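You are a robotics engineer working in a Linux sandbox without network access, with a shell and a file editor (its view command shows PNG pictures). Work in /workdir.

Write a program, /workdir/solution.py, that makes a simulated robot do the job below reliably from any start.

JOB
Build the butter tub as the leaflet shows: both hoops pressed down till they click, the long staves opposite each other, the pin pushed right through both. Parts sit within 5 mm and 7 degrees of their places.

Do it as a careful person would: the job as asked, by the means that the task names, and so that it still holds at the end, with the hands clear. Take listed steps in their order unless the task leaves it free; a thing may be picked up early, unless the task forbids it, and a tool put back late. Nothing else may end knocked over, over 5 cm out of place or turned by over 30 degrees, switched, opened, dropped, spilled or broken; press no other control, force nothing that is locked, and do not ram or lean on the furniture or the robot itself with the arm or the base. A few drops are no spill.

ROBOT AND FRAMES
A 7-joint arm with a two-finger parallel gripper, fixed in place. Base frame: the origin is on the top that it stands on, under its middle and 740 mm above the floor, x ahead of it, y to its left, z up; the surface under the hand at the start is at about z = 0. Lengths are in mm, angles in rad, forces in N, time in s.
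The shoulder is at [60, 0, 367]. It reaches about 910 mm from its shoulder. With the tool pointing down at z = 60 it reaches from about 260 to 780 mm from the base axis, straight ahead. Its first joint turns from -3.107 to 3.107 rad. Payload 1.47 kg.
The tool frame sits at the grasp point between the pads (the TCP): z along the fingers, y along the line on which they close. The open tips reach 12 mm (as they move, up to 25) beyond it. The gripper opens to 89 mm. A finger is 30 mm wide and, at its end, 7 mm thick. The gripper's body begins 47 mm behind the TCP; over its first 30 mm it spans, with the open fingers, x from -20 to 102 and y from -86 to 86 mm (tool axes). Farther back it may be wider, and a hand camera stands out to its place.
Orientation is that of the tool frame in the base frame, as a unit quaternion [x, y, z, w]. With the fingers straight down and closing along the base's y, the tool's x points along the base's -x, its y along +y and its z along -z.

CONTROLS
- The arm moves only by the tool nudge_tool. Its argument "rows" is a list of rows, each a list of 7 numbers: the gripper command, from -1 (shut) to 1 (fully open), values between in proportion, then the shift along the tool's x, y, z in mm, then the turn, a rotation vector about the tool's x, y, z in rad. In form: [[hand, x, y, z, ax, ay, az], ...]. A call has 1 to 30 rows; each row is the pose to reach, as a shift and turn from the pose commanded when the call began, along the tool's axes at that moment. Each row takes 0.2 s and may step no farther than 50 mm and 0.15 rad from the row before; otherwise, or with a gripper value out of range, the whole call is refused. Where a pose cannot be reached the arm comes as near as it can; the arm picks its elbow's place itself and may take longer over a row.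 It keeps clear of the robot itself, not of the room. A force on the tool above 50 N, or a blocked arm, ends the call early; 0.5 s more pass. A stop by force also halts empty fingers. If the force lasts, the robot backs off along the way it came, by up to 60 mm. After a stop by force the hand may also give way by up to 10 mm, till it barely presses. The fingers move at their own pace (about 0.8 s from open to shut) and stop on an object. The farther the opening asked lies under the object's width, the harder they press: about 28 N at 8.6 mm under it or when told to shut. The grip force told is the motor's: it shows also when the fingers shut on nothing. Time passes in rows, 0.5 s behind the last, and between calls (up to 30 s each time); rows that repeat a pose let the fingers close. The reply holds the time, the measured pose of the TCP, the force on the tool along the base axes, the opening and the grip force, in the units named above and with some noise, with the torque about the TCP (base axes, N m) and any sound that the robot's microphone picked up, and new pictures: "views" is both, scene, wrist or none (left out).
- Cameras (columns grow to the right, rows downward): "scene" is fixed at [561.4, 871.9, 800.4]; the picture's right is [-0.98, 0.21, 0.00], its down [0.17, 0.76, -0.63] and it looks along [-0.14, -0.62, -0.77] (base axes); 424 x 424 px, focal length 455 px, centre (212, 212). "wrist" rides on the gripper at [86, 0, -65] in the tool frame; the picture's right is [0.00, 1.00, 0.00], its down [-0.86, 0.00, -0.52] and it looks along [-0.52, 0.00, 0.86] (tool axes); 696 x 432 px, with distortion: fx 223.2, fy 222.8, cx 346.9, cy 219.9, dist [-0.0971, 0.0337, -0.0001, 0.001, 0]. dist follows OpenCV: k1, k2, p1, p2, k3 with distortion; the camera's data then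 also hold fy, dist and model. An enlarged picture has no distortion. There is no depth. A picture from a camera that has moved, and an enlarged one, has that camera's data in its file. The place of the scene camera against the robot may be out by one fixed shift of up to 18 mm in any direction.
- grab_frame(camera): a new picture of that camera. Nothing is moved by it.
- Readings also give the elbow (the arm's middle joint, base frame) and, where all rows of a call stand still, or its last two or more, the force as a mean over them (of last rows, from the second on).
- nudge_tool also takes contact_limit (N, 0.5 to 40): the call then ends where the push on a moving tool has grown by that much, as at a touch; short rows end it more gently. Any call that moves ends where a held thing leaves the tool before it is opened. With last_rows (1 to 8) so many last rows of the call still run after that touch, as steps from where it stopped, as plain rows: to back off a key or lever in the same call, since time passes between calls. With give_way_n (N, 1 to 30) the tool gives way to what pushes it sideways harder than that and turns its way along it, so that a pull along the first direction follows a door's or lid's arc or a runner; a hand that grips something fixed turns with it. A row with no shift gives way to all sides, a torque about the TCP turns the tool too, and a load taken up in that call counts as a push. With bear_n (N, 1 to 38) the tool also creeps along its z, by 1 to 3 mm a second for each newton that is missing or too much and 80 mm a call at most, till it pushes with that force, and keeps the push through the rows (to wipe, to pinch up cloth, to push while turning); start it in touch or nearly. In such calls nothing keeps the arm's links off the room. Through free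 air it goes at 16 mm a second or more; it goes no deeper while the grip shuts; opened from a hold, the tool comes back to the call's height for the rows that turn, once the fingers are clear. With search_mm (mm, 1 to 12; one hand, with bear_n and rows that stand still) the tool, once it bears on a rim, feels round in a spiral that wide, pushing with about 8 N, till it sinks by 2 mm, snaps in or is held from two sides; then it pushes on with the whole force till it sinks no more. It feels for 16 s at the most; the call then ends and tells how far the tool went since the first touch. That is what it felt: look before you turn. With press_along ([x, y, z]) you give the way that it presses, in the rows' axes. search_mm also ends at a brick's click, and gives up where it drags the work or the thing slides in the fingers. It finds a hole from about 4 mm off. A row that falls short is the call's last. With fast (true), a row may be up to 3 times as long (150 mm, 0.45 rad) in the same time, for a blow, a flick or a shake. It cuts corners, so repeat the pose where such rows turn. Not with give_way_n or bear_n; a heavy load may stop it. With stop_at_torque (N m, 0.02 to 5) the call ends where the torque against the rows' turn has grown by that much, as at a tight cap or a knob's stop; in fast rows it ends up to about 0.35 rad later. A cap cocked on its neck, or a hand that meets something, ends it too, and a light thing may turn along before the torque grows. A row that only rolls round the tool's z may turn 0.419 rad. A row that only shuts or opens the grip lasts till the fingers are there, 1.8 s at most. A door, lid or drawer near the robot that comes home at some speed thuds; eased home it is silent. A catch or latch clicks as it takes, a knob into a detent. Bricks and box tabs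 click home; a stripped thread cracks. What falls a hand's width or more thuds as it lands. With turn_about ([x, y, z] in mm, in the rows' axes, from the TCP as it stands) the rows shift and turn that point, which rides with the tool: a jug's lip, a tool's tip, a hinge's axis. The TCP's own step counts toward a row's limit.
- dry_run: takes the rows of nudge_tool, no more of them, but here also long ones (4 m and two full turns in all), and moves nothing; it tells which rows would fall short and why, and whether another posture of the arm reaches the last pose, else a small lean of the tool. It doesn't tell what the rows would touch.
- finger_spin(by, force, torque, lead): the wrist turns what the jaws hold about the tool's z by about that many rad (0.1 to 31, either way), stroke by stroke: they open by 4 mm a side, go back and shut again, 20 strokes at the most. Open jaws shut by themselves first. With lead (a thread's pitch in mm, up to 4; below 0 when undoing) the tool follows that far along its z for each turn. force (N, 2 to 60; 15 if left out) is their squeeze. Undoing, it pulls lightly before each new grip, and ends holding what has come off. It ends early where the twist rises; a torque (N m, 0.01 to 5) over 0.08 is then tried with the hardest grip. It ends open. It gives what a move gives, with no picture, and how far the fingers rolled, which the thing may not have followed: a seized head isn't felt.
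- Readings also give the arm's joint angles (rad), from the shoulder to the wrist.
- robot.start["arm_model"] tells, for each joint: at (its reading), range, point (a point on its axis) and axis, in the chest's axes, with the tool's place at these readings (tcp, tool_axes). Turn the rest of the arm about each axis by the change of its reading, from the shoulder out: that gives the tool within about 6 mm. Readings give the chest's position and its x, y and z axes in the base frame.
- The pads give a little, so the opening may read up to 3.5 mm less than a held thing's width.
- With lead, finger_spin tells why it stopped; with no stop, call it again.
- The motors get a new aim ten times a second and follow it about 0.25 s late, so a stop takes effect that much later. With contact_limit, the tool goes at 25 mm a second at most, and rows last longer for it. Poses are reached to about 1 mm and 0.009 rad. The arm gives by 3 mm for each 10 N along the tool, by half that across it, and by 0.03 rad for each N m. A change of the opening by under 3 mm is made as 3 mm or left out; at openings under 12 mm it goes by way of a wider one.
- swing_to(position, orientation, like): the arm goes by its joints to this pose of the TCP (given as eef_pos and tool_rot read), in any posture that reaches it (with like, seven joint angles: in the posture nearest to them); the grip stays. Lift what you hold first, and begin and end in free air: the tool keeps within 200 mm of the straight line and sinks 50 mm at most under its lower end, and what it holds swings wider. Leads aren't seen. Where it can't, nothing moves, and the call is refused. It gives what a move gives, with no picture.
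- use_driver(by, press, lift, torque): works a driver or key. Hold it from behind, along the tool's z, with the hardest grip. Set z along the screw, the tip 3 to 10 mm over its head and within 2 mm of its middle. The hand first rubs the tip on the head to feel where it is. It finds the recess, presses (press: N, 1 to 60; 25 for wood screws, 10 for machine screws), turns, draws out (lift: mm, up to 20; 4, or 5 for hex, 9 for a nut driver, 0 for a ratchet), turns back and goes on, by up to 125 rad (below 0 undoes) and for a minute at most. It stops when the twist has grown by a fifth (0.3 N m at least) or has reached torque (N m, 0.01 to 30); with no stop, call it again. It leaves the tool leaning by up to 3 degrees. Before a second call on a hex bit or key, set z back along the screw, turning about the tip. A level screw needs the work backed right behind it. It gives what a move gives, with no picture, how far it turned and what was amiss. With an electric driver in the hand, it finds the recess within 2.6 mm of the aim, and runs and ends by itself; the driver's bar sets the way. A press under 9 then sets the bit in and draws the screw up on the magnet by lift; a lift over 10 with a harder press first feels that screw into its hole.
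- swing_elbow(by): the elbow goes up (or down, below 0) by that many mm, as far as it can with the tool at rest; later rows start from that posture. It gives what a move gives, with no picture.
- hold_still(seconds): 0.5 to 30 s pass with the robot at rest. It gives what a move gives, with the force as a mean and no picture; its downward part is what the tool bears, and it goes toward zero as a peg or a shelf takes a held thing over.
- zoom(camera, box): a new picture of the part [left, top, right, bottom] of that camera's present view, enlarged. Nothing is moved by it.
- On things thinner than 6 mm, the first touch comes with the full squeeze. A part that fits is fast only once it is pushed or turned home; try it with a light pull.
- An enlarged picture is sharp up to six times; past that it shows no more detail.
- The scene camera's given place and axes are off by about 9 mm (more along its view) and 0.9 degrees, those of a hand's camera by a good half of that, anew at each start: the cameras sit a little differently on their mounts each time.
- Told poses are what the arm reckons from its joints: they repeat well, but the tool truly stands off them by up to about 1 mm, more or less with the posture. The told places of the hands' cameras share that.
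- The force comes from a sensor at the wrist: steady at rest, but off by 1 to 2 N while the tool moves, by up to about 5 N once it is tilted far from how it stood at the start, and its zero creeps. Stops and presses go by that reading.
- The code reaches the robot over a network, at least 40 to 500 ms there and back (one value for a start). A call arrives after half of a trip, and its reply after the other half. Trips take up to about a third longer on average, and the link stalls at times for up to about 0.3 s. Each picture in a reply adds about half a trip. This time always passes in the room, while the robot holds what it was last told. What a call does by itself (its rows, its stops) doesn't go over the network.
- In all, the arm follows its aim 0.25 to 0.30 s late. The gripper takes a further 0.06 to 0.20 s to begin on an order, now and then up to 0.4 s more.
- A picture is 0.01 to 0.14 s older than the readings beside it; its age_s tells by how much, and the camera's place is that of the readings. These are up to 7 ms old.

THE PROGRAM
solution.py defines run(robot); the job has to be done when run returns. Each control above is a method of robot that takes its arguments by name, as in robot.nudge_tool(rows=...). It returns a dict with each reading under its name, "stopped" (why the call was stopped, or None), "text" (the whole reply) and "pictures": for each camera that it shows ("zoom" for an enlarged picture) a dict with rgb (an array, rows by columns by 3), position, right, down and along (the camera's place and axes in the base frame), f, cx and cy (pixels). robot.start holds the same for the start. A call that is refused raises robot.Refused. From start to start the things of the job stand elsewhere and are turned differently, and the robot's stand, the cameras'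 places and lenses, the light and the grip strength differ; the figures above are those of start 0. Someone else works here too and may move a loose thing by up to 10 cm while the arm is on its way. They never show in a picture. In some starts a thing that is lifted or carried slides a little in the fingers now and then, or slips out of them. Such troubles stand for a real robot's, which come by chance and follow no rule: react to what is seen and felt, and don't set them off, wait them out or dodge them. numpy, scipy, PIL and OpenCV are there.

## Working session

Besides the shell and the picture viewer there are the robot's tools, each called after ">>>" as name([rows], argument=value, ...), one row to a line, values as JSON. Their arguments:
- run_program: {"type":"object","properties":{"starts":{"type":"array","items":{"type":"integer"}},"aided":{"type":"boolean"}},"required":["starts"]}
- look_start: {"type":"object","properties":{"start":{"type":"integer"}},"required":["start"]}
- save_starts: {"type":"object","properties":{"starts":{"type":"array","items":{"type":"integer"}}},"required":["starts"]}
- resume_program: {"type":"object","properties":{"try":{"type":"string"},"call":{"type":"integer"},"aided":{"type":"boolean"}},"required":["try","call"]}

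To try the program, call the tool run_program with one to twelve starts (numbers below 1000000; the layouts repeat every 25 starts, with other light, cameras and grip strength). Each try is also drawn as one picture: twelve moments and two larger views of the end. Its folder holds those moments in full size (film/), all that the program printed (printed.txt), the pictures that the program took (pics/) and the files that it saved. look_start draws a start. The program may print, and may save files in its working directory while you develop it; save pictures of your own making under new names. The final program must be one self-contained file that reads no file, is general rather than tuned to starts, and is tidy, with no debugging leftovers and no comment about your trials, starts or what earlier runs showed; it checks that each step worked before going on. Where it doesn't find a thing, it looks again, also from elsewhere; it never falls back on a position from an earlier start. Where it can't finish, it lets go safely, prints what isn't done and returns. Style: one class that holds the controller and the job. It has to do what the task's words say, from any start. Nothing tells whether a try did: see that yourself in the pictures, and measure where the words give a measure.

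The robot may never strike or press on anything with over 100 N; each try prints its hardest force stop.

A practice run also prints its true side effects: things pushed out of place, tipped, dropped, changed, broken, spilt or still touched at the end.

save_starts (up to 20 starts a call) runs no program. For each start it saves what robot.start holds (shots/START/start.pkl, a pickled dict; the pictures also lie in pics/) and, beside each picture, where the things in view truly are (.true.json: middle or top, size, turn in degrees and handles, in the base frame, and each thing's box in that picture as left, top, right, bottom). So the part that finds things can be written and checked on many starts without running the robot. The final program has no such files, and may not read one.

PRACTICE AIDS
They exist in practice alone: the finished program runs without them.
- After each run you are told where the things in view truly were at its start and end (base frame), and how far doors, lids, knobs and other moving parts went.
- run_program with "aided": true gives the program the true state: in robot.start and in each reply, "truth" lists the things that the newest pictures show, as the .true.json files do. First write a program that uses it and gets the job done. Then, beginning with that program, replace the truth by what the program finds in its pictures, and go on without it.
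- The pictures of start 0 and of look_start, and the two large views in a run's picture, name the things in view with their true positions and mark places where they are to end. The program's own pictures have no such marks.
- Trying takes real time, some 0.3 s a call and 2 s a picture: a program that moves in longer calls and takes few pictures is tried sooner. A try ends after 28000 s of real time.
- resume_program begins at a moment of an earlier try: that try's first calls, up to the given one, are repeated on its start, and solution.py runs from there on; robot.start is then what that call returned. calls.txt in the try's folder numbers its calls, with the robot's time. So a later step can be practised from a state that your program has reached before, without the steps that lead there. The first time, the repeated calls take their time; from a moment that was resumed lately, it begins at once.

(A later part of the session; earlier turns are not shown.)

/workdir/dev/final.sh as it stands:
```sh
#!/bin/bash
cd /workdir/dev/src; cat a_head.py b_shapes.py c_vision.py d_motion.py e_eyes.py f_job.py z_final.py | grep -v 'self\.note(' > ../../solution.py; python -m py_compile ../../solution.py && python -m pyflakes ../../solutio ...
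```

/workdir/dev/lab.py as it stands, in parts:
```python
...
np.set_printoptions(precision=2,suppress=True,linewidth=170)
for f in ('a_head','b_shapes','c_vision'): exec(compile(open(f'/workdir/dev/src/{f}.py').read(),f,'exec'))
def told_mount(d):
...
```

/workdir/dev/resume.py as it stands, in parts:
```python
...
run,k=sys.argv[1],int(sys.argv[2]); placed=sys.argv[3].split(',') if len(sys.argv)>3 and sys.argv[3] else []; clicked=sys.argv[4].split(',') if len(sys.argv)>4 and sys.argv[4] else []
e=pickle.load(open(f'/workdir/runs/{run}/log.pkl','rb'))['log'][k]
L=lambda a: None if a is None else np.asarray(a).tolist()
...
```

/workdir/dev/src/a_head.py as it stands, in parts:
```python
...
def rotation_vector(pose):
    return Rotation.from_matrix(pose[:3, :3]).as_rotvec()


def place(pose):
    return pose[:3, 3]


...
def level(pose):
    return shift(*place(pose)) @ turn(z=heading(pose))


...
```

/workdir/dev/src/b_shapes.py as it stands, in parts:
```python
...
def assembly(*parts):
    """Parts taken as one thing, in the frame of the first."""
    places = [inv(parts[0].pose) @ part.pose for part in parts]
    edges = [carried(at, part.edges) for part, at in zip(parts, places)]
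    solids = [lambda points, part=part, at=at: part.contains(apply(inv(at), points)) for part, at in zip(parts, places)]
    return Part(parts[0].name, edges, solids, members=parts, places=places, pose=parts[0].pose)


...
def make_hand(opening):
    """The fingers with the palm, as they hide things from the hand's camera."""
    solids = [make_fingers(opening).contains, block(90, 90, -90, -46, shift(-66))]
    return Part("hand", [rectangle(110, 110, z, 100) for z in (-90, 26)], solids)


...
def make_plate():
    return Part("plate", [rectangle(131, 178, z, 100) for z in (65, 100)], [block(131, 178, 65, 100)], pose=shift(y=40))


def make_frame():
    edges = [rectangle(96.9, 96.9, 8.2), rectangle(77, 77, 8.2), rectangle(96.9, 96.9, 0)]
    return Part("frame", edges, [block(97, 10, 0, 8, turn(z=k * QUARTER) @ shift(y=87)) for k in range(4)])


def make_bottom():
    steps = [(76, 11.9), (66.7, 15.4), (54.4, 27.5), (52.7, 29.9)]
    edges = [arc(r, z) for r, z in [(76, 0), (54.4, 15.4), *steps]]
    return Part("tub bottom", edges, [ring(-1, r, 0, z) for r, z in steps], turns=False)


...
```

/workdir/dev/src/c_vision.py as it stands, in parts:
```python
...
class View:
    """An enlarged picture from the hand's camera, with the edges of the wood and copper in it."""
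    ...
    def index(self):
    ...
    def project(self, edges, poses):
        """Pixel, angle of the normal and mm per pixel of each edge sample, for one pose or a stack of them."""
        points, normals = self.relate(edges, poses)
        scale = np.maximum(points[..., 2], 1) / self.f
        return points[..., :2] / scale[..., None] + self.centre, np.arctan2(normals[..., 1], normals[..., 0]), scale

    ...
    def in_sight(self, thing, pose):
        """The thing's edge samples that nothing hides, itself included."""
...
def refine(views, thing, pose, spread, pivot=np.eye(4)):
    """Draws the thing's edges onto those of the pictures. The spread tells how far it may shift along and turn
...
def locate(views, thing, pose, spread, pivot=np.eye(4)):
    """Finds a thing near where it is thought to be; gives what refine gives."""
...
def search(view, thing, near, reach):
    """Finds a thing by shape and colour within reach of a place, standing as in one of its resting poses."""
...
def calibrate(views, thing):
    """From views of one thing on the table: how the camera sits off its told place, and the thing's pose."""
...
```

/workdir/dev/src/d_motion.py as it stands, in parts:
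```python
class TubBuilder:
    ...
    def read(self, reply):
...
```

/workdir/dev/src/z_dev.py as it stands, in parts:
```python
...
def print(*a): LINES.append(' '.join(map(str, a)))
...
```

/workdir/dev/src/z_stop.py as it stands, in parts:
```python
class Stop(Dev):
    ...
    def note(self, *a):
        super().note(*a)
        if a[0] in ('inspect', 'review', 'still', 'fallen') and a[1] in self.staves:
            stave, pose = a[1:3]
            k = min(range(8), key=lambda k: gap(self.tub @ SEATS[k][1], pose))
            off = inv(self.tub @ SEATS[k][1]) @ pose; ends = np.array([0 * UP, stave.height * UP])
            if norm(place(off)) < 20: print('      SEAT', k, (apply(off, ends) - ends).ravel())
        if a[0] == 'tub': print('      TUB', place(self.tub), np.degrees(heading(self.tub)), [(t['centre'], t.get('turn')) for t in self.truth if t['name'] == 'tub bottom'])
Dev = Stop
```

```bash
cd /workdir/runs/082_start735; grep -v "press\|guess\|confirm\|search\|stand share" log.txt | sed 's/  */ /g' | cut -c1-190 | awk 'NR<6 || NR>28' | head -170
```

```text
 [0 t6] frame merit 0.56
 wrist 0 [-0.4 -0.3 0. 2.3 0. 1.1 1.6]
 [8 t40] mount [-0.9 -9.8 -0.1] [-2. -7.1 8.7]
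 wrist 0 [-0. -0.3 0. 2.3 0. 1.1 1.6]
 wrist 0 [-0. -0.3 0. 2.3 0. 1.1 1.6]
 [50 t338] hold locking pin d [-0. -0.1 -0. ] [-0. 0.1 0. ] 0.64 0.64 0.65 err [ 1.9 -3.3 -2. ] tilt 0/3 BAD
 [51 t338] track pin rest d [ 0.5 -2.4 0. ] [ 0. 0. -0.3] 0.72 err [ 1.8 -2.8 -0. ] tilt 0/0 BAD
 [52 t349] inspect locking pin d [0. 0.5 0. ] [ 0. 0. -0.8] 0.68 err [ 1.4 -3.4 0.2] tilt 0/0 BAD
 wrist 0 [-0. -0.3 0. 2.3 0. 1.1 1.6]
 wrist -1 [ 1. 0.5 -1.4 1.8 -2.6 -1.3 -2.1]
 [53 t377] track long stave d [ 0.3 -0.3 0. ] [0. 0. 0.4] 0.68 err [2.6 3. 0. ] tilt 0/0 BAD
 [54 t379] track long stave d [ 0.1 -0.2 0. ] [0. 0. 0.1] 0.68 err [ 3.5 2.5 -0. ] tilt 0/0 BAD
 [55 t390] hold long stave d [1.1 5.3 1.7] [ 2.8 0.8 -1.8] 0.61 0.23 0.61 err [3.3 5.9 1.5] tilt 3/0 BAD
EVENT slide long stave [-0.9 2.8 -1.5] 3.0
 [56 t403] hold long stave d [ 0.3 -4.9 -0.3] [-2.2 -0.2 -0.2] 0.76 0.67 0.76 err [-0.2 -1.5 1.6] tilt 2/2
EVENT slide long stave [-0.1 -0.2 0.5] -2.0
 [57 t409] tub [-0.9 -1. ] 0.35
 TUB [270.8 -71.7 0. ] -90.19552109228621 [([271.0, -71.0, 15.0], None)]
 [58 t409] hold long stave d [ 0.1 -0.1 0.1] [-0.1 -0.1 0. ] 0.75 0.75 0.76 err [-0.1 -1.7 1.2] tilt 0/1
 [58 t417] stave proud 1.18 [0.0, 0.4, 0.1]
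 [59 t420] inspect long stave d [-2.4 -1.5 0.7] [-0.2 0.9 0.1] 0.74 err [-1.1 -2.6 0.7] tilt 1/0
 SEAT 0 [-2.4 -1.5 0.7 -0.3 -1. 0.7]
 [60 t428] track long stave d [-2.3 -1.9 0. ] [0. 0. 0.1] 0.67 err [ 1. 1.2 -0. ] tilt 0/0
 [61 t430] track long stave d [-0.1 1.5 0. ] [0. 0. 0.2] 0.62 err [ 0.3 0.6 -0. ] tilt 0/0
 [62 t440] hold long stave d [-1.3 0.2 0.3] [ 0.2 -0.2 -0.4] 0.67 0.67 0.71 err [0.5 1.5 0.4] tilt 0/0
 [63 t446] hold long stave d [ 0.1 -0.6 0.2] [-0.1 -0.3 -0.3] 0.7 0.7 0.71 err [-1.3 3. 0.3] tilt 1/0 BAD
 [64 t453] tub [-0.2 0.5] 0.38
 TUB [270.8 -71.7 0. ] -90.19552109228621 [([271.0, -71.0, 15.0], None)]
 [65 t453] hold long stave d [ 0.1 -0.3 0.1] [-0.1 -0. -0.1] 0.73 0.73 0.73 err [-1.4 2.8 0.8] tilt 0/1 BAD
 [65 t463] stave proud 0.74 [-0.9, -0.5, 1.5]
 [66 t466] inspect long stave d [0.5 2. 0.6] [ 0.4 -0.5 -0.4] 0.73 err [-0.4 3.5 0.5] tilt 1/0 BAD
 SEAT 1 [ 0.5 2. 0.6 -0.8 1. 0.6]
 [67 t479] track short stave d [ 0.1 -0.1 0. ] [0. 0. 0.4] 0.76 err [ 1.5 3.4 -0. ] tilt 0/0 BAD
 [68 t481] track short stave d [ 0.1 -0.2 0. ] [0. 0. 0.1] 0.77 err [ 3. 2.7 -0. ] tilt 0/0 BAD
 [69 t492] hold short stave d [-3.2 0.6 2.7] [-0.6 1.7 -9.6] 0.54 0.31 0.54 err [-2.4 3.2 2.4] tilt 2/2 BAD
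EVENT slide short stave [ 1.3 -0.3 -2.7] -1.0
 [70 t501] hold short stave d [-1. 2.3 4.9] [ 0.9 1.5 -0.7] 0.54 0.46 0.54 err [-3.7 2.7 7.4] tilt 2/1 BAD
EVENT slide short stave [ 0.7 1.7 -4.7] 1.0
 [71 t508] tub [0.1 1. ] 0.37
 TUB [270.8 -71.7 0. ] -90.19552109228621 [([271.0, -71.0, 15.0], None)]
 [72 t508] hold short stave d [-0.6 -0.5 -0.1] [-0.2 0.3 -0. ] 0.6 0.6 0.62 err [-3.7 3.1 7.1] tilt 0/2 BAD
 [72 t518] first 30.48 [0.0, -0.6, 0.4]
 [73 t518] hold short stave d [ 1.6 -1.4 0.3] [ 0.2 -1. -0.2] 0.54 0.46 0.54 err [-3.9 1.5 5.8] tilt 1/4 BAD
EVENT slide short stave [-1.7 -0.2 -0.3] 0.0
 [73 t519] stave proud 29.51 [-0.6, -0.2, 1.4]
Setback: the stave caught on the way down
RECOVER at [ 1. 56.5 131.5]
 [74 t522] hold short stave d [ 0.5 0.4 -0. ] [ 0.2 -0.3 -0. ] 0.52 0.52 0.55 err [-3.5 1.6 6. ] tilt 2/0 BAD
 [74 t522] spot [240. -0.] 0.3 375.87
 [75 t528] hold short stave d [-0.5 -0.2 0.2] [ 0. 0.3 -0. ] 0.55 0.55 0.56 err [-1.7 3.4 5.5] tilt 0/3 BAD
 wrist 0 [-0. -0.3 0. 2.3 -0. 1.1 1.6]
 [78 t561] review short stave d [-6.4 -2.2 -0.6] [-0.4 1. 0.5] 0.55 err [-2. 1.1 -0.6] tilt 1/0
 [78 t561] review short stave d [-6.1 -1.5 -1.1] [ 0.3 1. -0.1] 0.59 err [-2.5 1.2 -1.1] tilt 1/0
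 [78 t561] review short stave d [-6.8 -1.9 -1. ] [-0.4 1.4 0.1] 0.62 err [-1.2 1.4 -1. ] tilt 1/0
 [78 t561] review short stave d [-4.6 -1.7 -0.5] [-0.4 0.1 0.2] 0.64 err [-1.1 1.5 -0.5] tilt 0/0
 [78 t561] review short stave d [-3.9 -2.2 -0.8] [-0.3 -0.1 -0.1] 0.69 err [-1.3 1.1 -0.8] tilt 0/0
 [81 t578] review long stave d [ 3.8 4.2 -0.7] [ 0.3 -0.7 -0.1] 0.7 err [ 1.8 1.2 -0. ] tilt 0/0
 SEAT 0 [ 1.4 2.7 -0. 1.9 2.4 -0. ]
 [81 t578] review long stave d [-1.8 -4.7 -1.2] [-0.6 0.6 0. ] 0.61 err [-1.4 -0.5 -0.7] tilt 0/0
 SEAT 1 [-1.3 -2.7 -0.7 -1. -2.3 -0.7]
 [82 t585] still short stave d [ 2.6 -6.6 0. ] [0. 0. 2.1] 0.4 err [-1.9 -2.1 0. ] tilt 0/0
 [85 t594] hunt short stave 0.67
 [88 t608] closer short stave 0.74
 [88 t608] fallen short stave d [242.7 6.2 -0. ] [ 0. 0. 133.3] 0.74 err [-1.9 -1.2 0. ] tilt 0/0
 [89 t624] track short stave d [ 0. -0.2 -0. ] [ 0. 0. -0.1] 0.83 err [ 0.1 -0.7 -0.6] tilt 1/0
 [90 t626] track short stave d [-0. -0.3 -0. ] [ 0. 0. -0.1] 0.78 err [ 1. -1.6 -0.6] tilt 1/0
 [91 t636] hold short stave d [0.4 1.2 3.2] [-0.6 1.2 -2.1] 0.68 0.29 0.68 err [0.7 1.9 2.7] tilt 2/1 BAD
EVENT slide short stave [ 2.2 2.4 -3.1] -1.0
 [92 t647] hold short stave d [ 0.2 -0.1 0. ] [-0.1 -0.1 0.1] 0.68 0.68 0.7 err [ 2.1 -0.4 2.5] tilt 0/2 BAD
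 [93 t653] tub [-1.9 0.9] 0.55
 TUB [270.8 -71.7 0. ] -90.19552109228621 [([271.0, -71.0, 15.0], None)]
 [94 t653] hold short stave d [0.2 0.1 0. ] [ 0.1 -0.1 -0.1] 0.72 0.72 0.73 err [1.8 1.3 2.3] tilt 0/2 BAD
 [94 t662] first 2.81 [1.3, 0.1, 0.9]
 [95 t662] hold short stave d [-1.2 -0.2 0.1] [-0.1 1. 0.1] 0.71 0.71 0.73 err [2.6 1.7 2. ] tilt 0/1 BAD
 [95 t664] stave proud 2.83 [-0.1, -0.5, 2.1]
 [96 t666] inspect short stave d [-0.2 -2. 1.7] [-0.6 0.3 0.9] 0.78 err [ 2.2 -0.5 1.7] tilt 1/0
 SEAT 2 [ 0.7 -0.1 1.7 1.3 1. 1.7]
 wrist -1 [ 1. 0.5 -1.3 1.8 -2.6 -1.3 -2.1]
 [97 t694] track short stave d [-1. 2.2 -0. ] [ 0. 0. -0.2] 0.56 err [ 0.9 1.3 -1. ] tilt 1/0
 [98 t696] track short stave d [-0.6 0.2 -0. ] [-0. -0. 0.2] 0.53 err [ 0.3 1.6 -1. ] tilt 1/0
 [99 t707] hold short stave d [-1.1 -0.2 2. ] [ 0.7 -0.7 -1.1] 0.8 0.33 0.8 err [1.4 0.9 1. ] tilt 1/1
EVENT slide short stave [ 1.3 2.2 -2. ] -1.0
 [100 t714] hold short stave d [ 0. 0.4 -0. ] [ 0.2 -0.1 0. ] 0.68 0.68 0.69 err [-2.5 -2.1 0.3] tilt 0/1 BAD
 [101 t721] tub [-1.2 -2.6] 0.29
 TUB [270.8 -71.7 0. ] -90.19552109228621 [([270.0, -71.0, 15.0], None)]
 [102 t721] hold short stave d [ 0.1 -0. 0. ] [ 0. -0. -0.2] 0.68 0.68 0.69 err [-4. -1.9 0.6] tilt 0/0 BAD
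 [102 t729] first 25.02 [-0.3, -0.4, 1.3]
 [103 t729] hold short stave d [-0.1 0.1 -0.2] [ 0.1 0.1 -0. ] 0.68 0.68 0.7 err [-3.8 -0.9 0.8] tilt 0/1 BAD
 [103 t731] stave proud 24.86 [-0.3, -0.6, 1.3]
Setback: the stave caught on the way down
RECOVER at [ 44.1 45.1 133.5]
 [104 t733] hold short stave d [-0.5 -0.2 0.1] [-0.2 0.4 0. ] 0.65 0.65 0.66 err [-4.2 -1.8 0. ] tilt 1/1 BAD
 [104 t733] spot [ 280. -220.] 6.66 351.13
 [105 t742] hold short stave d [-0.4 -0.2 0.1] [-0.1 0.3 0.1] 0.78 0.78 0.79 err [-1.5 -2.7 0.7] tilt 0/1 BAD
 wrist 0 [-0. -0.3 0. 2.3 0. 1.1 1.6]
 [108 t776] review short stave d [-2.8 1.7 0.9] [-0.4 -0.6 -0.3] 0.61 err [-1.8 1.1 -0.1] tilt 0/0
 [108 t776] review short stave d [-4.5 2.7 0. ] [ 0.1 0.4 -0. ] 0.64 err [-2.1 1.9 -0.5] tilt 1/0
 [108 t776] review short stave d [-4.6 2.6 0.1] [0. 0.6 0.1] 0.73 err [-1.4 1.5 -0.8] tilt 1/0
 [111 t791] review long stave d [ 0.3 -0.5 0. ] [-0.1 -0.1 0.3] 0.68 err [ 2. 0.8 -0. ] tilt 0/0
 SEAT 0 [ 1.7 2.2 -0. 1.9 2.1 -0. ]
 [111 t791] review long stave d [-0.3 -0.2 -0.2] [-0.3 0.2 -0.1] 0.63 err [-1.5 -0.3 -0.9] tilt 1/0
 SEAT 1 [-1.6 -2.9 -0.9 -0.8 -1.7 -0.9]
 [111 t791] review short stave d [-0.4 -1.5 0.1] [ 0.4 0.1 -0.3] 0.61 err [ 1.9 -2.3 1.8] tilt 1/0 BAD
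 SEAT 2 [ 0.3 -1.5 1.8 1.1 -1.1 1.8]
 [112 t799] still short stave d [1.3 5.2 0. ] [0. 0. 0.1] 0.82 err [ 0.3 2.2 -0. ] tilt 0/0
 [113 t804] still short stave d [ 1.3 -1.2 0. ] [0. 0. 0.7] 0.72 err [-0.6 -2.4 0. ] tilt 0/0
 wrist -1 [ 1. 0.5 -1.4 1.8 -2.6 -1.3 -2.1]
 !! out of reach, : row 2 (row 2: the arm would meet the robot's body; short by 9.0 mm and 0.0 rad) [215.2 181. 204.1] [ 2.1 1.5 -1.9 2.7 -1.9 -1.7 0.9] 27.2
 [114 t829] track short stave d [2.8 0.2 0. ] [ 0. 0. -0.2] 0.68 err [ 0.7 2.1 -0.5] tilt 1/0
 !! out of reach, : row 1 (row 1: the arm would meet the robot's body; short by 18.0 mm and 0.0 rad) [214. 181.6 187.6] [ 2.1 1.5 -1.8 2.7 -1.8 -1.6 0.9] 27.2
 !! out of reach, : row 1 (row 1: the arm would meet the robot's body; short by 5.0 mm and 0.0 rad) [214.1 181.8 184.3] [ 2.1 1.5 -1.8 2.7 -1.8 -1.6 0.9] 27.2
Setback: the arm did not get where it should
RECOVER at [-253.3 -57.6 184.3]
 wrist 0 [-0. -0.3 0. 2.3 0. 1.1 1.6]
 [117 t863] review short stave d [-1.2 0.6 -0.1] [0.4 0.7 0.3] 0.61 err [-2.3 1.4 -0.2] tilt 1/0
 [117 t863] review short stave d [-2.3 -0.3 0.4] [ 0. -0.5 0.2] 0.64 err [-2. 1.8 -0. ] tilt 0/0
 [117 t863] review short stave d [-0.1 0.1 0.6] [ 0.1 -0.1 -0. ] 0.71 err [-1.6 1.6 -0.2] tilt 0/0
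 [120 t878] review long stave d [0.1 0. 0.1] [-0. -0. -0.1] 0.67 err [2. 0.8 0.1] tilt 0/0
 SEAT 0 [1.8 2.2 0.1 1.9 2.2 0.1]
 [120 t878] review long stave d [-0.2 -0.5 -0.3] [-0.5 0.1 0.2] 0.61 err [-1.5 -0.1 -1.3] tilt 1/0
 SEAT 1 [-1.8 -3.4 -1.3 -0.7 -0.9 -1.3]
 [120 t878] review short stave d [-0. -0. 0.2] [0. 0.1 0. ] 0.6 err [ 2. -2.3 2. ] tilt 1/0 BAD
 SEAT 2 [ 0.3 -1.6 2. 1.2 -1.2 2. ]
 [121 t885] still short stave d [-0.6 -0.3 0. ] [ 0. 0. -0.1] 0.82 err [-0.2 1.9 -0. ] tilt 0/0
 [122 t890] still short stave d [0.1 0.1 0. ] [0. 0. 0.1] 0.72 err [-0.5 -2.3 0. ] tilt 0/0
 wrist -1 [ 1. 0.5 -1.4 1.8 -2.6 -1.3 -2.1]
 [123 t913] track short stave d [2.1 5.8 0. ] [ 0. 0. -0.] 0.72 err [1.6 3.6 0. ] tilt 0/0 BAD
 [124 t914] track short stave d [ 1.3 -1.2 0. ] [0. 0. 0.2] 0.76 err [2.9 2.4 0. ] tilt 0/0 BAD
 [125 t925] hold short stave d [-1.2 -4.9 -7.6] [-7.3 2.1 -1.4] 0.49 0.3 0.49 err [ 1.6 4.7 -7.6] tilt 8/2 BAD
EVENT slide short stave [7.1 2.3 8.4] -7.0
 [126 t932] hold short stave d [-0.4 5.2 11.3] [ 7. 0.4 -0.1] 0.74 0.48 0.74 err [-1.3 0.6 2.9] tilt 7/8 BAD
EVENT slide short stave [ -5.8 0.6 -10.4] 7.0
 [127 t939] tub [-3. -2.3] 0.51
 TUB [270.8 -71.7 0. ] -90.19552109228621 [([270.0, -71.0, 15.0], None)]
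 [128 t939] hold short stave d [ 0. -0.2 0. ] [-0.1 -0. 0. ] 0.69 0.69 0.71 err [-1.3 0.7 2.2] tilt 0/2
 [128 t944] first 3.12 [-0.1, -0.3, 1.2]
 [129 t944] hold short stave d [-0. 0.2 -0.2] [ 0. 0. -0.] 0.52 0.52 0.57 err [-1.1 1.6 2.9] tilt 0/1 BAD
 [129 t946] stave proud 2.85 [-0.2, -0.4, 1.0]
 [130 t949] inspect short stave d [-0.8 -2.3 -0.5] [0.1 0.9 0.9] 0.76 err [-2. -1.3 -0.5] tilt 1/0
 SEAT 3 [-4.6 -1.8 -0.5 -3. -1.9 -0.5]
Setback: the stave does not stand well in its place
RECOVER at [ 37.3 32.7 214.9]
 wrist 0 [-0. -0.3 0. 2.3 0. 1.1 1.6]
 [133 t983] review short stave d [ 0.4 -0.4 -1.5] [-0.1 -0.1 -0.1] 0.62 err [-2. 1.1 -1.7] tilt 1/0
 [133 t983] review short stave d [-0.4 -0.1 -1.8] [-0.1 0.8 0.2] 0.63 err [-1.7 1.8 -1.9] tilt 1/0 BAD
 [133 t983] review short stave d [ 0.4 -0.2 -1.2] [ 0. 0.1 -0.1] 0.69 err [-1.1 1.3 -1.4] tilt 1/0
 [136 t997] review long stave d [-0.9 -1.4 -0.4] [ 0.2 0.2 -0.7] 0.64 err [ 2.3 1.3 -0.3] tilt 0/0
 SEAT 0 [ 0.8 0.9 -0.3 1.4 0.4 -0.3]
 [136 t997] review long stave d [-0.1 -0.1 -0.1] [-0. 0. -0.] 0.59 err [-1.6 -0.2 -1.4] tilt 1/0
 SEAT 1 [-1.9 -3.5 -1.4 -0.8 -0.9 -1.4]
 [136 t997] review short stave d [0.5 0. 0.7] [ 0.2 -0.2 0.1] 0.6 err [ 2.3 -2.5 2.7] tilt 0/0 BAD
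 SEAT 2 [ 0.8 -1.5 2.7 1.4 -1.4 2.7]
 [137 t1004] still short stave d [0.1 0.5 0. ] [0. 0. 0.1] 0.82 err [-0.2 2.4 -0. ] tilt 0/0
 [138 t1010] still short stave d [4.2 1.9 0.1] [-0. 0. 0.3] 0.75 err [ 2.2 0.6 -0.5] tilt 1/0
 SEAT 3 [-0.4 0.2 -0.5 1.2 0.1 -0.5]
 wrist 1 [-1. 0.5 1.4 1.8 2.6 -1.3 -1. ]
 [139 t1033] track short stave d [ 0.1 -0.3 -0. ] [-0. -0. 0.7] 0.79 err [-1.2 0.6 -1.4] tilt 1/0
 [140 t1035] track short stave d [ 0.1 -0.4 -0. ] [ 0. 0. -0.] 0.79 err [ 0.6 -0.7 -1.4] tilt 1/0
 [141 t1047] hold short stave d [-1.2 -0.1 -2.2] [ 1.4 1.7 -3.1] 0.54 0.36 0.54 err [-1.3 -1.4 -3.9] tilt 3/1 BAD
EVENT slide short stave [-2.4 1.5 2.2] 1.0
 [142 t1054] hold short stave d [-0.2 2.7 7.2] [-2.2 0.5 1.1] 0.66 0.57 0.66 err [-0.6 0.5 2.7] tilt 2/1
EVENT slide short stave [ 6.1 1.1 -7.2] -2.0
 [143 t1061] tub [-0.5 -0.9] 0.44
 TUB [270.8 -71.7 0. ] -90.19552109228621 [([270.0, -71.0, 15.0], None)]
 [144 t1061] hold short stave d [ 0.2 -0.2 -0.3] [-0.2 -0.2 0.2] 0.66 0.66 0.69 err [0.1 0.3 2.3] tilt 1/1
 [144 t1070] first 3.65 [-0.3, 0.0, 1.7]
 [145 t1070] hold short stave d [ 5.7 -7.5 -18.6] [-12.3 -3.5 -5.4] 0.45 0.34 0.45 err [ 1.8 7.3 -16.2] tilt 13/2 BAD
EVENT slide short stave [11.6 0.5 20.4] -13.0
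 [145 t1072] stave proud -5.66 [-0.7, 2.2, -1.6]
 [146 t1075] inspect short stave d [-2.5 -1. 0.4] [-0. 1.1 0.3] 0.68 err [-1. -4.9 0.4] tilt 1/0 BAD
```

```bash
cd /workdir/dev; sed -n 1,165p src/c_vision.py; grep -n "def calibrate" -A40 src/c_vision.py
```

```text
# ---------------------------------------------------------------- pictures

BINS = 12


class View:
    """An enlarged picture from the hand's camera, with the edges of the wood and copper in it."""

    def __init__(self, picture, tool, mount):
        self.hand = np.eye(4)
        self.hand[:3] = np.c_[picture["right"], picture["down"], picture["along"], place(tool)]
        self.pose = self.hand @ mount
        self.obstacles = []
        self.f, self.centre = picture["f"], np.array([picture["cx"], picture["cy"]]) - 0.5
        image = cv2.GaussianBlur(picture["rgb"].astype(np.float32), (0, 0), 1.1)
        self.size = np.array(image.shape[1::-1])
        self.warmth = (image[..., 0] - image[..., 2]) / (image[..., 0] + image[..., 2] + 30)
        light = cv2.GaussianBlur(image.mean(2), (0, 0), 4)[..., None] + 25
        du, dv = (cv2.Sobel(image, cv2.CV_32F, k, 1 - k) / (8 * light) for k in (1, 0))
        doubled = ((du + 1j * dv) ** 2).mean(2)
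        slope = 1e4 * np.sqrt(doubled)
        faint = max(70, 2.5 * np.median(abs(slope)))
        found = cv2.Canny(np.int16(slope.real), np.int16(slope.imag), faint, 1.8 * faint, L2gradient=True) > 0
        found &= cv2.dilate(self.warmth, np.ones((5, 5))) > 0.09
        angles = np.arctan2(*(cv2.GaussianBlur(part, (0, 0), 1) for part in (doubled.imag, doubled.real))) / 2
        self.pixels, self.angles = np.argwhere(found)[:, ::-1].astype(float), angles[found]
        self.telling = cv2.erode(self.warmth, np.ones((7, 7)))[found] < 0.02
        self.index()

    def index(self):
        self.tree, self.distance = cKDTree(self.key(self.pixels, self.angles)), []
        for k in range(BINS):
            blank = np.ones(self.size[::-1], np.uint8)
            u, v = self.pixels[np.cos(2 * (self.angles - np.pi * k / BINS)) > 0.85].astype(int).T
            blank[v, u] = 0
            self.distance.append(cv2.distanceTransform(blank, cv2.DIST_L2, 3))
        self.distance = np.minimum(self.distance, 200).astype(np.float16)

    def unexplained(self):
        """The view without those edges that the known things account for."""
        known = np.vstack([carried(at, self.in_sight(part, at)) for part, at in self.obstacles[2:]])
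        known = np.vstack([known + np.c_[step * known[:, 3:6], np.zeros((len(known), 4))] for step in range(-2, 4)])
        pixels, angles, _ = self.project(known, np.eye(4))
        left = cKDTree(self.key(pixels, angles)).query(self.key(self.pixels, self.angles))[0] > 2.8
        view = copy(self)
        view.pixels, view.angles, view.telling = self.pixels[left], self.angles[left], np.ones(left.sum(), bool)
        view.index()
        return view

    @staticmethod
    def key(pixels, angles):
        return np.c_[pixels, 5 * np.cos(2 * angles), 5 * np.sin(2 * angles)]

    def relate(self, edges, poses):
        """The edge samples in the camera's frame, and the normals of the planes in which it sees them."""
        seen = inv(self.pose) @ poses
        spin = seen[..., :3, :3].swapaxes(-1, -2)
        points = edges[:, :3] @ spin + seen[..., None, :3, 3]
        normals = np.cross(points, edges[:, 3:6] @ spin)
        if edges[:, 6].any():
            points += edges[:, 6:] * normals / norm(normals, axis=-1, keepdims=True)
        return points, normals

    def project(self, edges, poses):
        """Pixel, angle of the normal and mm per pixel of each edge sample, for one pose or a stack of them."""
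        points, normals = self.relate(edges, poses)
        scale = np.maximum(points[..., 2], 1) / self.f
        return points[..., :2] / scale[..., None] + self.centre, np.arctan2(normals[..., 1], normals[..., 0]), scale

    def shows(self, pixels):
        return ((pixels > 2) & (pixels < self.size - 3)).all(-1)

    def on_plane(self, pixels, z):
        rays = np.c_[(pixels - self.centre) / self.f, np.ones(len(pixels))] @ self.pose[:3, :3].T
        return place(self.pose) + rays * ((z - self.pose[2, 3]) / np.minimum(rays[:, 2], -0.01))[:, None]

    def others(self, thing):
        return [(other, at) for other, at in self.obstacles if other is not thing and other not in thing.members]

    def in_sight(self, thing, pose):
        """The thing's edge samples that nothing hides, itself included."""
        points, normals = self.relate(thing.edges, pose)
        far = norm(points, axis=1)
        clear = self.shows(self.project(thing.edges, pose)[0]) & (norm(normals, axis=1) > 0.12 * far)
        steps = np.r_[1, 1.8, 2.5:200:2.5]
        path = apply(self.pose, points[clear, None] * np.maximum(1 - steps / far[clear, None], 0.1)[..., None])
        hiding = (thing, pose), *self.others(thing)
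        clear[clear] = ~np.any([other.contains(apply(inv(at), path)).any(1) for other, at in hiding], axis=0)
        return thing.edges[clear]

    def agreement(self, edges, poses, tolerance):
        """For each sample, from 0 to 1: how near it lies to an edge of the picture that runs its way."""
        pixels, angles, scale = self.project(edges, poses)
        u, v = np.moveaxis(np.clip(pixels + 0.5, 0, self.size - 1).astype(int), -1, 0)
        distance = self.distance[np.rint(angles * BINS / np.pi).astype(int) % BINS, v, u]
        return self.shows(pixels) * np.exp(-0.5 * (distance / np.hypot(tolerance / scale, 1)) ** 2)

    def gaps(self, edges, poses, reach):
        """In pixels, for each pose: how far the samples lie off the picture's edges that are near them in the first."""
        pixels, angles, _ = self.project(edges, poses)
        distance, nearest = self.tree.query(self.key(pixels[0], angles[0]), distance_upper_bound=reach)
        near = np.isfinite(distance)
        return ((pixels[:, near] - self.pixels[nearest[near]]) * np.c_[np.cos(angles[0]), np.sin(angles[0])][near]).sum(-1)

    def woodenness(self, points, poses):
        """For each point, from 0 to 1: how much the picture shows wood or copper there rather than the table."""
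        seen = inv(self.pose) @ poses
        points = points @ seen[..., :3, :3].swapaxes(-1, -2) + seen[..., None, :3, 3]
        pixels = points[..., :2] * self.f / np.maximum(points[..., 2:], 1) + self.centre
        u, v = np.moveaxis(np.clip(pixels + 0.5, 0, self.size - 1).astype(int), -1, 0)
        return np.where(self.shows(pixels), np.clip(self.warmth[v, u] / 0.12, 0, 1), 0.5)

    def room(self, thing, points, poses):
        """For each pose, from 0 to 1: how well the thing's points keep out of the table and the other known things."""
        points = points @ poses[..., :3, :3].swapaxes(-1, -2) + poses[..., None, :3, 3]
        buried = [other.contains(apply(inv(at), points)) for other, at in self.others(thing)]
        return np.exp(-3 * np.any([points[..., 2] < -1, *buried], axis=0).mean(-1))

    def guesses(self, edges, rests, near, reach):
        """Poses like the resting ones that each lay some edge sample on an outline of the picture near the place."""
        offs = norm((self.on_plane(self.pixels, 10) - near)[:, :2], axis=1)
        picks = np.flatnonzero(self.telling & (offs < reach + 70))
        picks = np.repeat(picks, min(60, 90000 // (len(picks) + 1)))
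        rests, samples = (items[DICE.integers(len(items), size=len(picks))] for items in (rests, edges))
        points, ways = (np.einsum("nij,nj->ni", rests[:, :3, :3], samples[:, k:k + 3]) for k in (0, 3))
        points += rests[:, :3, 3]
        runs = np.c_[-np.sin(self.angles[picks]), np.cos(self.angles[picks])]
        here, ahead = (self.on_plane(self.pixels[picks] + k * runs, points[:, 2]) for k in (0, 1))
        normals = np.cross(here - place(self.pose), ahead - here)
        between = (normals[:, :2] @ (1, 1j)) * (ways[:, :2] @ (1, -1j))
        off_normal = np.arccos(np.clip(-normals[:, 2] * ways[:, 2] / (abs(between) + 1e-9), -1, 1))
        steps = np.zeros((len(picks), 6))
        steps[:, 5] = np.angle(between) + off_normal * DICE.choice((1, -1), len(picks))
        steps[:, :3] = here - Rotation.from_rotvec(steps[:, 3:]).apply(points)
        poses = stepped(steps) @ rests
        return poses[norm(poses[:, :2, 3] - near[:2], axis=1) < reach]


def stepped(steps):
    """Poses for shifts and rotation vectors that come in rows of six."""
    poses = np.zeros((*steps.shape[:-1], 4, 4))
    poses[..., :3, :3] = Rotation.from_rotvec(steps[..., 3:].reshape(-1, 3)).as_matrix().reshape(*steps.shape[:-1], 3, 3)
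    poses[..., :3, 3], poses[..., 3, 3] = steps[..., :3], 1
    return poses


def shortlist(poses, keep, merit):
    """The poses of the highest merit, best first. They are weighed in batches to spare memory."""
    merits = np.concatenate([merit(batch) for batch in np.array_split(poses, 1 + len(poses) // 1500)])
    return poses[np.argsort(-merits)[:keep]]


def climb(sights, poses, spread, pivot, tolerance):
    """Lets each pose wander, by ever smaller steps, to where it agrees best; gives them with the best first."""
    for share in 0.62 ** np.arange(6):
        steps = DICE.normal(size=(len(poses), 40, 6)) * spread * share
        steps[:, 0] = 0
        trials = poses[:, None] @ pivot @ stepped(steps) @ inv(pivot)
        scores = sum(view.agreement(edges, trials, tolerance * share).sum(-1) for view, edges in sights)
        poses = trials[np.arange(len(poses)), scores.argmax(1)]
    return poses[np.argsort(-scores.max(1))]


272:def calibrate(views, thing):
273-    """From views of one thing on the table: how the camera sits off its told place, and the thing's pose."""
274-    marks, sightings = thing.edges[::10], []
275-    for view in views:
276-        pose, _ = locate([view], thing, thing.pose, (10, 10, 6, 0.01, 0.01, 0.03))
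277-        pose, share = refine([view], thing, pose, (8, 8, 8, 0.05, 0.05, 0.05))
278-        if share > 0.5:
279-            sightings.append((view, view.project(marks, pose)[0]))
280-    if len(sightings) < 4:
281-        raise Setback("the frame was not seen well enough to check the camera")
282-
283-    def unpacked(values):
284-        return stepped(values[:6]), thing.pose @ shift(*values[6:8]) @ turn(z=values[8])
285-
286-    def misfit(values):
287-        correction, pose = unpacked(values)
288-        return np.ravel([view.project(marks, view.pose @ inv(view.pose @ correction) @ pose)[0] - pixels
289-                         for view, pixels in sightings])
290-    return unpacked(least_squares(misfit, np.zeros(9), x_scale="jac", loss="soft_l1").x)
```

```bash
cd /workdir; grep -h " mount " runs/0[5-8]*/log.txt | sed 's/.*mount//' | sort | uniq | wc -l; for f in runs/07[3-9]*/log.txt runs/082*/log.txt; do echo $(dirname $f | xargs basename) $(grep -m1 " mount " $f | sed 's/.*mount//') BAD $(grep -c BAD $f); done; ls runs/*/log.pkl | wc -l; cat dev/show.py; nproc; free -g
```

```text
121
073_start533 BAD 0
074_start600 [ 1.3 0.7 -9. ] [-5.9 -5.5 3.5] BAD 4
074_start601 [-3.4 -0.7 -8.1] [ 4.9 -4.1 -2.4] BAD 0
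074_start602 [ 2.5 2.1 -7.1] [-0.6 -3.2 0.3] BAD 1
074_start603 [-1. 4.7 3.3] [ 0.8 -3.3 8.7] BAD 1
074_start604 [-1.6 -0.8 -2. ] [ 1.2 3.1 -6.4] BAD 1
074_start605 [-0.5 2.2 -1.4] [ 6. -3.2 -5.4] BAD 0
074_start606 [ 1.7 -0.7 -3.6] [ 3.9 -4.9 -0.1] BAD 7
074_start608 [-1.1 -1.6 4.8] [ -6.1 -12.1 1.8] BAD 1
074_start609 [-0.9 1.3 9.3] [ 6.1 -4.7 2.6] BAD 4
075_start607 [ 2.6 2.9 -2.8] [ 2.3 3.8 -11.9] BAD 1
075_start609 [-0.5 1.6 9.2] [ 7.2 -6. 2.5] BAD 2
075_start610 [-0.8 -5.7 -4.9] [ 2. 0.3 -4.7] BAD 0
075_start611 [-7.7 -1.1 -5.5] [ 5. -6.5 4. ] BAD 0
075_start612 [ 4.7 -5.7 2.3] [4.6 7.5 6. ] BAD 0
075_start613 [-2.4 -2.6 2.7] [ 0.7 4.4 -11.7] BAD 0
075_start614 [-5.3 -0.2 2.6] [ 0.9 5. -3.2] BAD 12
075_start615 [ 1.8 -1.2 9.1] [-0.7 -6. 7.6] BAD 0
076_start614 [-6.3 -0.5 2.9] [ 0.4 7.8 -4.7] BAD 1
076_start616 [ 1.1 5.7 -0.4] [-2.8 -6.9 6.4] BAD 0
076_start617 [ 0.7 -4.9 4.2] [-7.7 3.9 -3.8] BAD 4
076_start618 [ 0.1 -3. 1.4] [-3.8 5.9 -2.2] BAD 0
076_start619 [-0.6 -2.4 3.2] [ 2.5 4.3 -7.9] BAD 2
076_start620 [-4.4 2.5 0.1] [-3.5 -7.5 9.4] BAD 0
076_start621 [ 0.4 2.6 -7. ] [-0.9 -2.1 -1.4] BAD 1
076_start622 [ 1. -6.6 4.9] [8.9 0.3 4.6] BAD 0
077_start621 [ 0.5 2.8 -6.9] [-0.4 -2.5 -1.1] BAD 0
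077_start623 [ 1.5 -0.8 8.7] [ 4.5 -12.7 -3.3] BAD 0
077_start624 [ 2.1 -4.9 11.5] [ 1.9 4.6 -8. ] BAD 2
077_start625 [ 2.9 -0.4 11. ] [ -6.5 -13. 2.6] BAD 2
077_start626 [ 3.5 -4.4 1.9] [-12.8 -2.3 -3. ] BAD 5
077_start627 [ 1.2 0. -10. ] [ 5.7 -13.2 5.6] BAD 5
077_start628 [ 5.2 -0.6 -15.1] [-2.8 -4.3 -0.6] BAD 1
077_start629 [-4.5 -0.6 -2.3] [6.1 3.4 3.5] BAD 6
078_start623 [ 1.8 -1.4 8.6] [ 2.9 -13.5 -4.2] BAD 4
078_start626 [ 2.7 -4.8 2.4] [-13.8 0.6 -2.5] BAD 3
078_start629 [-4.3 -0.1 -2.3] [7.1 2.8 3. ] BAD 2
078_start630 [-1.3 -0. -6. ] [-2.8 -1.4 -6.3] BAD 0
078_start631 [ 3.2 -2.2 -11.6] [ 1.4 -10.6 -8. ] BAD 0
078_start632 [ 4. 3. -6.7] [-0.7 5.2 1.9] BAD 1
078_start633 [-3.8 -1.4 -4.4] [6.5 1.7 1.5] BAD 5
078_start634 [ 0.1 -1.7 -13.4] [-2.1 -7.1 3.8] BAD 0
079_start635 [-4.2 -0.7 -1.9] [0.9 7.7 6.6] BAD 3
079_start636 [ 4.2 0.3 -7. ] [3.3 1.1 7.7] BAD 17
079_start637 [-1. 0.5 5.3] [ 1.3 -0.4 3.7] BAD 5
079_start638 [-1.3 -1.7 0.8] [ 5.4 -0.9 -0.4] BAD 0
079_start639 [ 2.3 -0.1 1. ] [ 4.3 -5.1 -3.1] BAD 0
079_start640 [-0.5 -2.1 5.7] [ 8.4 13.9 3.5] BAD 5
082_start735 [-0.9 -9.8 -0.1] [-2. -7.1 8.7] BAD 50
146
import pickle,sys,cv2,numpy as np
L=pickle.load(open(f'/workdir/runs/{sys.argv[1]}/log.pkl','rb'))['log']
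ims=[]
for k in map(int,sys.argv[2:]):
    im=cv2.imdecode(L[k]['pic']['rgb'],1)[...,::-1].copy(); im=cv2.resize(im,(480,300)); cv2.putText(im,f"{k} {L[k]['kind']}",(5,18),0,.6,(255,255,255),2); ims.append(im)
while len(ims)%3: ims.append(0*ims[0])
cv2.imwrite('/workdir/dev/a.png',np.vstack([np.hstack(ims[i:i+3]) for i in range(0,len(ims),3)]))
2
               total        used        free      shared  buff/cache   available
Mem:               3           0           3           0           0           3
Swap:              0           0           0
```

```bash
cd /workdir/dev; cat > cal.py <<'EOF'
import pickle,sys,cv2,numpy as np
src=''.join(open(f'/workdir/dev/src/{f}.py').read() for f in ('a_head','b_shapes','c_vision'))
exec(src)
np.set_printoptions(precision=1,suppress=True,linewidth=170)
def load(run):
    P=pickle.load(open(f'/workdir/runs/{run}/log.pkl','rb')); L=P['log']
    frame,bottom=make_frame(),make_bottom(); frame.pose=bottom.pose=np.eye(4); base=assembly(frame,bottom); plate=make_plate()
    def view(e):
        p=dict(e['pic']); p['rgb']=cv2.imdecode(p['rgb'],1)
        v=View(p,e['tool'],e['mount']); v.obstacles=[(make_hand(e['opening']),e['tool']),(plate,plate.pose)]; return v
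    S=[e for e in L if e['kind']=='survey']
    first=[e for e in S if e['name'] is None and e['clock']<S[[s['name'] is not None for s in S].index(True)]['clock']][-1]
    views=[view(e) for e in S if e['name'] is not None][:6]
    base.pose,merit=search(view(first),base,place(first['tool']),450)
    truth=[t for e in S for t in e['truth'] if t['name']=='tub bottom']
    return views,base,truth[0] if truth else None,L
if __name__=='__main__':
    views,base,truth,L=load(sys.argv[1]); print(place(base.pose),truth)
    ims=[]
    for v in views:
        pose,s0=locate([v],base,base.pose,(10,10,6,.01,.01,.03)); p2,s=refine([v],base,pose,(8,8,8,.05,.05,.05))
        print(place(pose),round(s0,2),place(p2),np.degrees(rotation_vector(inv(level(p2))@p2)),round(s,2))
        im=cv2.imdecode([e for e in L if e['kind']=='survey' and e['name']][len(ims)]['pic']['rgb'],1)[...,::-1].copy()
        for u,w in v.project(v.in_sight(base,p2),p2)[0]: cv2.circle(im,(int(u+.5),int(w+.5)),1,(0,255,0),-1)
        ims.append(im)
    cv2.imwrite('a.png',np.vstack([np.hstack(ims[:3]),np.hstack(ims[3:])]))
    c,p=calibrate(views,base); print(place(c),rotation_vector(c)*1000,place(p))
EOF
python cal.py 082_start735
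```

```text
Traceback (most recent call last):
  File "/workdir/dev/cal.py", line 18, in <module>
    views,base,truth,L=load(sys.argv[1]); print(place(base.pose),truth)
                       ~~~~^^^^^^^^^^^^^
  File "/workdir/dev/cal.py", line 12, in load
    first=[e for e in S if e['name'] is None and e['clock']<S[[s['name'] is not None for s in S].index(True)]['clock']][-1]
          ~~~~~~~~~~~~~~~~~~~~~~~~~~~~~~~~~~~~~~~~~~~~~~~~~~~~~~~~~~~~~~~~~~~~~~~~~~~~~~~~~~~~~~~~~~~~~~~~~~~~~~~~~~~~~^^^^
IndexError: list index out of range
```

View /workdir/dev/a.png

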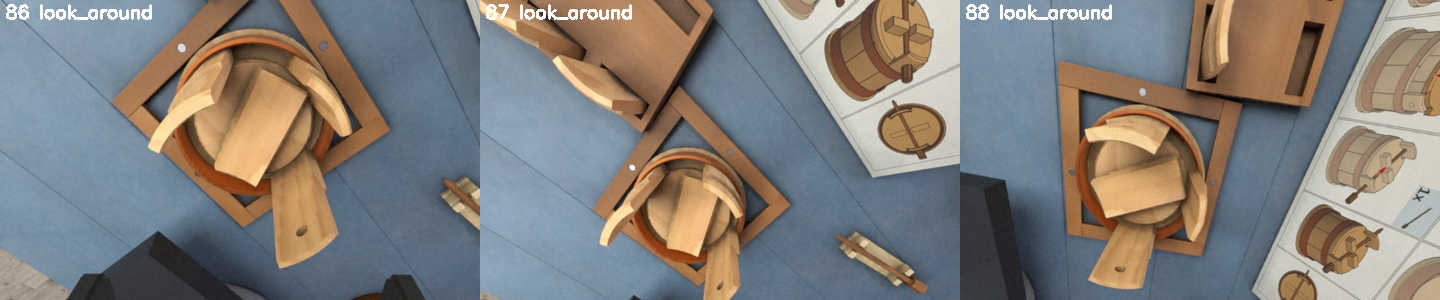

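```bash
cd /workdir/dev; python - <<'EOF'
import pickle
L=pickle.load(open('/workdir/runs/082_start735/log.pkl','rb'))['log']
print([(e['kind'],e['name'],round(e['clock'])) for e in L[:14]])
EOF
```

```text
[('look', None, 6), ('look', 'frame', 20), ('look', None, 20), ('look', 'frame', 24), ('look', 'frame', 28), ('look', 'frame', 31), ('look', 'frame', 36), ('look', 'frame', 40), ('look', None, 40), ('look', None, 50), ('look', 'stave stand', 52), ('look', 'stave stand', 55), ('look', 'stave stand', 58), ('look', None, 68)]
```

```bash
cd /workdir/dev; python - <<'EOF'
s=open('cal.py').read()
s=s.replace("S=[e for e in L if e['kind']=='survey']","S=L[:14]")
s=s.replace("first=[e for e in S if e['name'] is None and e['clock']<S[[s['name'] is not None for s in S].index(True)]['clock']][-1]","first=S[[s['name'] is not None for s in S].index(True)-1]")
s=s.replace("if e['name'] is not None][:6]","if e['name']=='frame'][:6]").replace("if e['kind']=='survey' and e['name']]","if e['name']=='frame']")
open('cal.py','w').write(s)
EOF
python cal.py 082_start735
```

```text
[266.6 -84.3   0. ] {'name': 'tub bottom', 'centre': [270.0, -70.0, 15.0], 'size': [152.0, 152.0, 30.0], 'yaw': -90.0, 'tilt': 0, 'foot_top_z': [0.0, 30.0]}
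[262.2 -66.4   4.6] 0.72 [262.2 -66.3   4.5] [ 0.1 -0.3  0. ] 0.72
[274.4 -65.4   3.1] 0.72 [274.4 -65.4   3.1] [-0.5 -0.4 -0. ] 0.72
[264.6 -65.2   3.9] 0.78 [264.5 -65.1   3.8] [ 0.2 -0.2  0. ] 0.78
[264.5 -77.5   5.6] 0.81 [264.5 -77.5   5.6] [ 0.1  0.2 -0. ] 0.81
[274.9 -80.2   5.7] 0.8 [274.8 -80.2   5.6] [-0.6  0.7  0. ] 0.79
[266.4 -77.7   5.1] 0.8 [266.4 -77.7   5.1] [-0.1  0.   0. ] 0.8
[-0.9 -9.8 -0.1] [-2.  -7.1  8.7] [270.7 -71.8   0. ]
```

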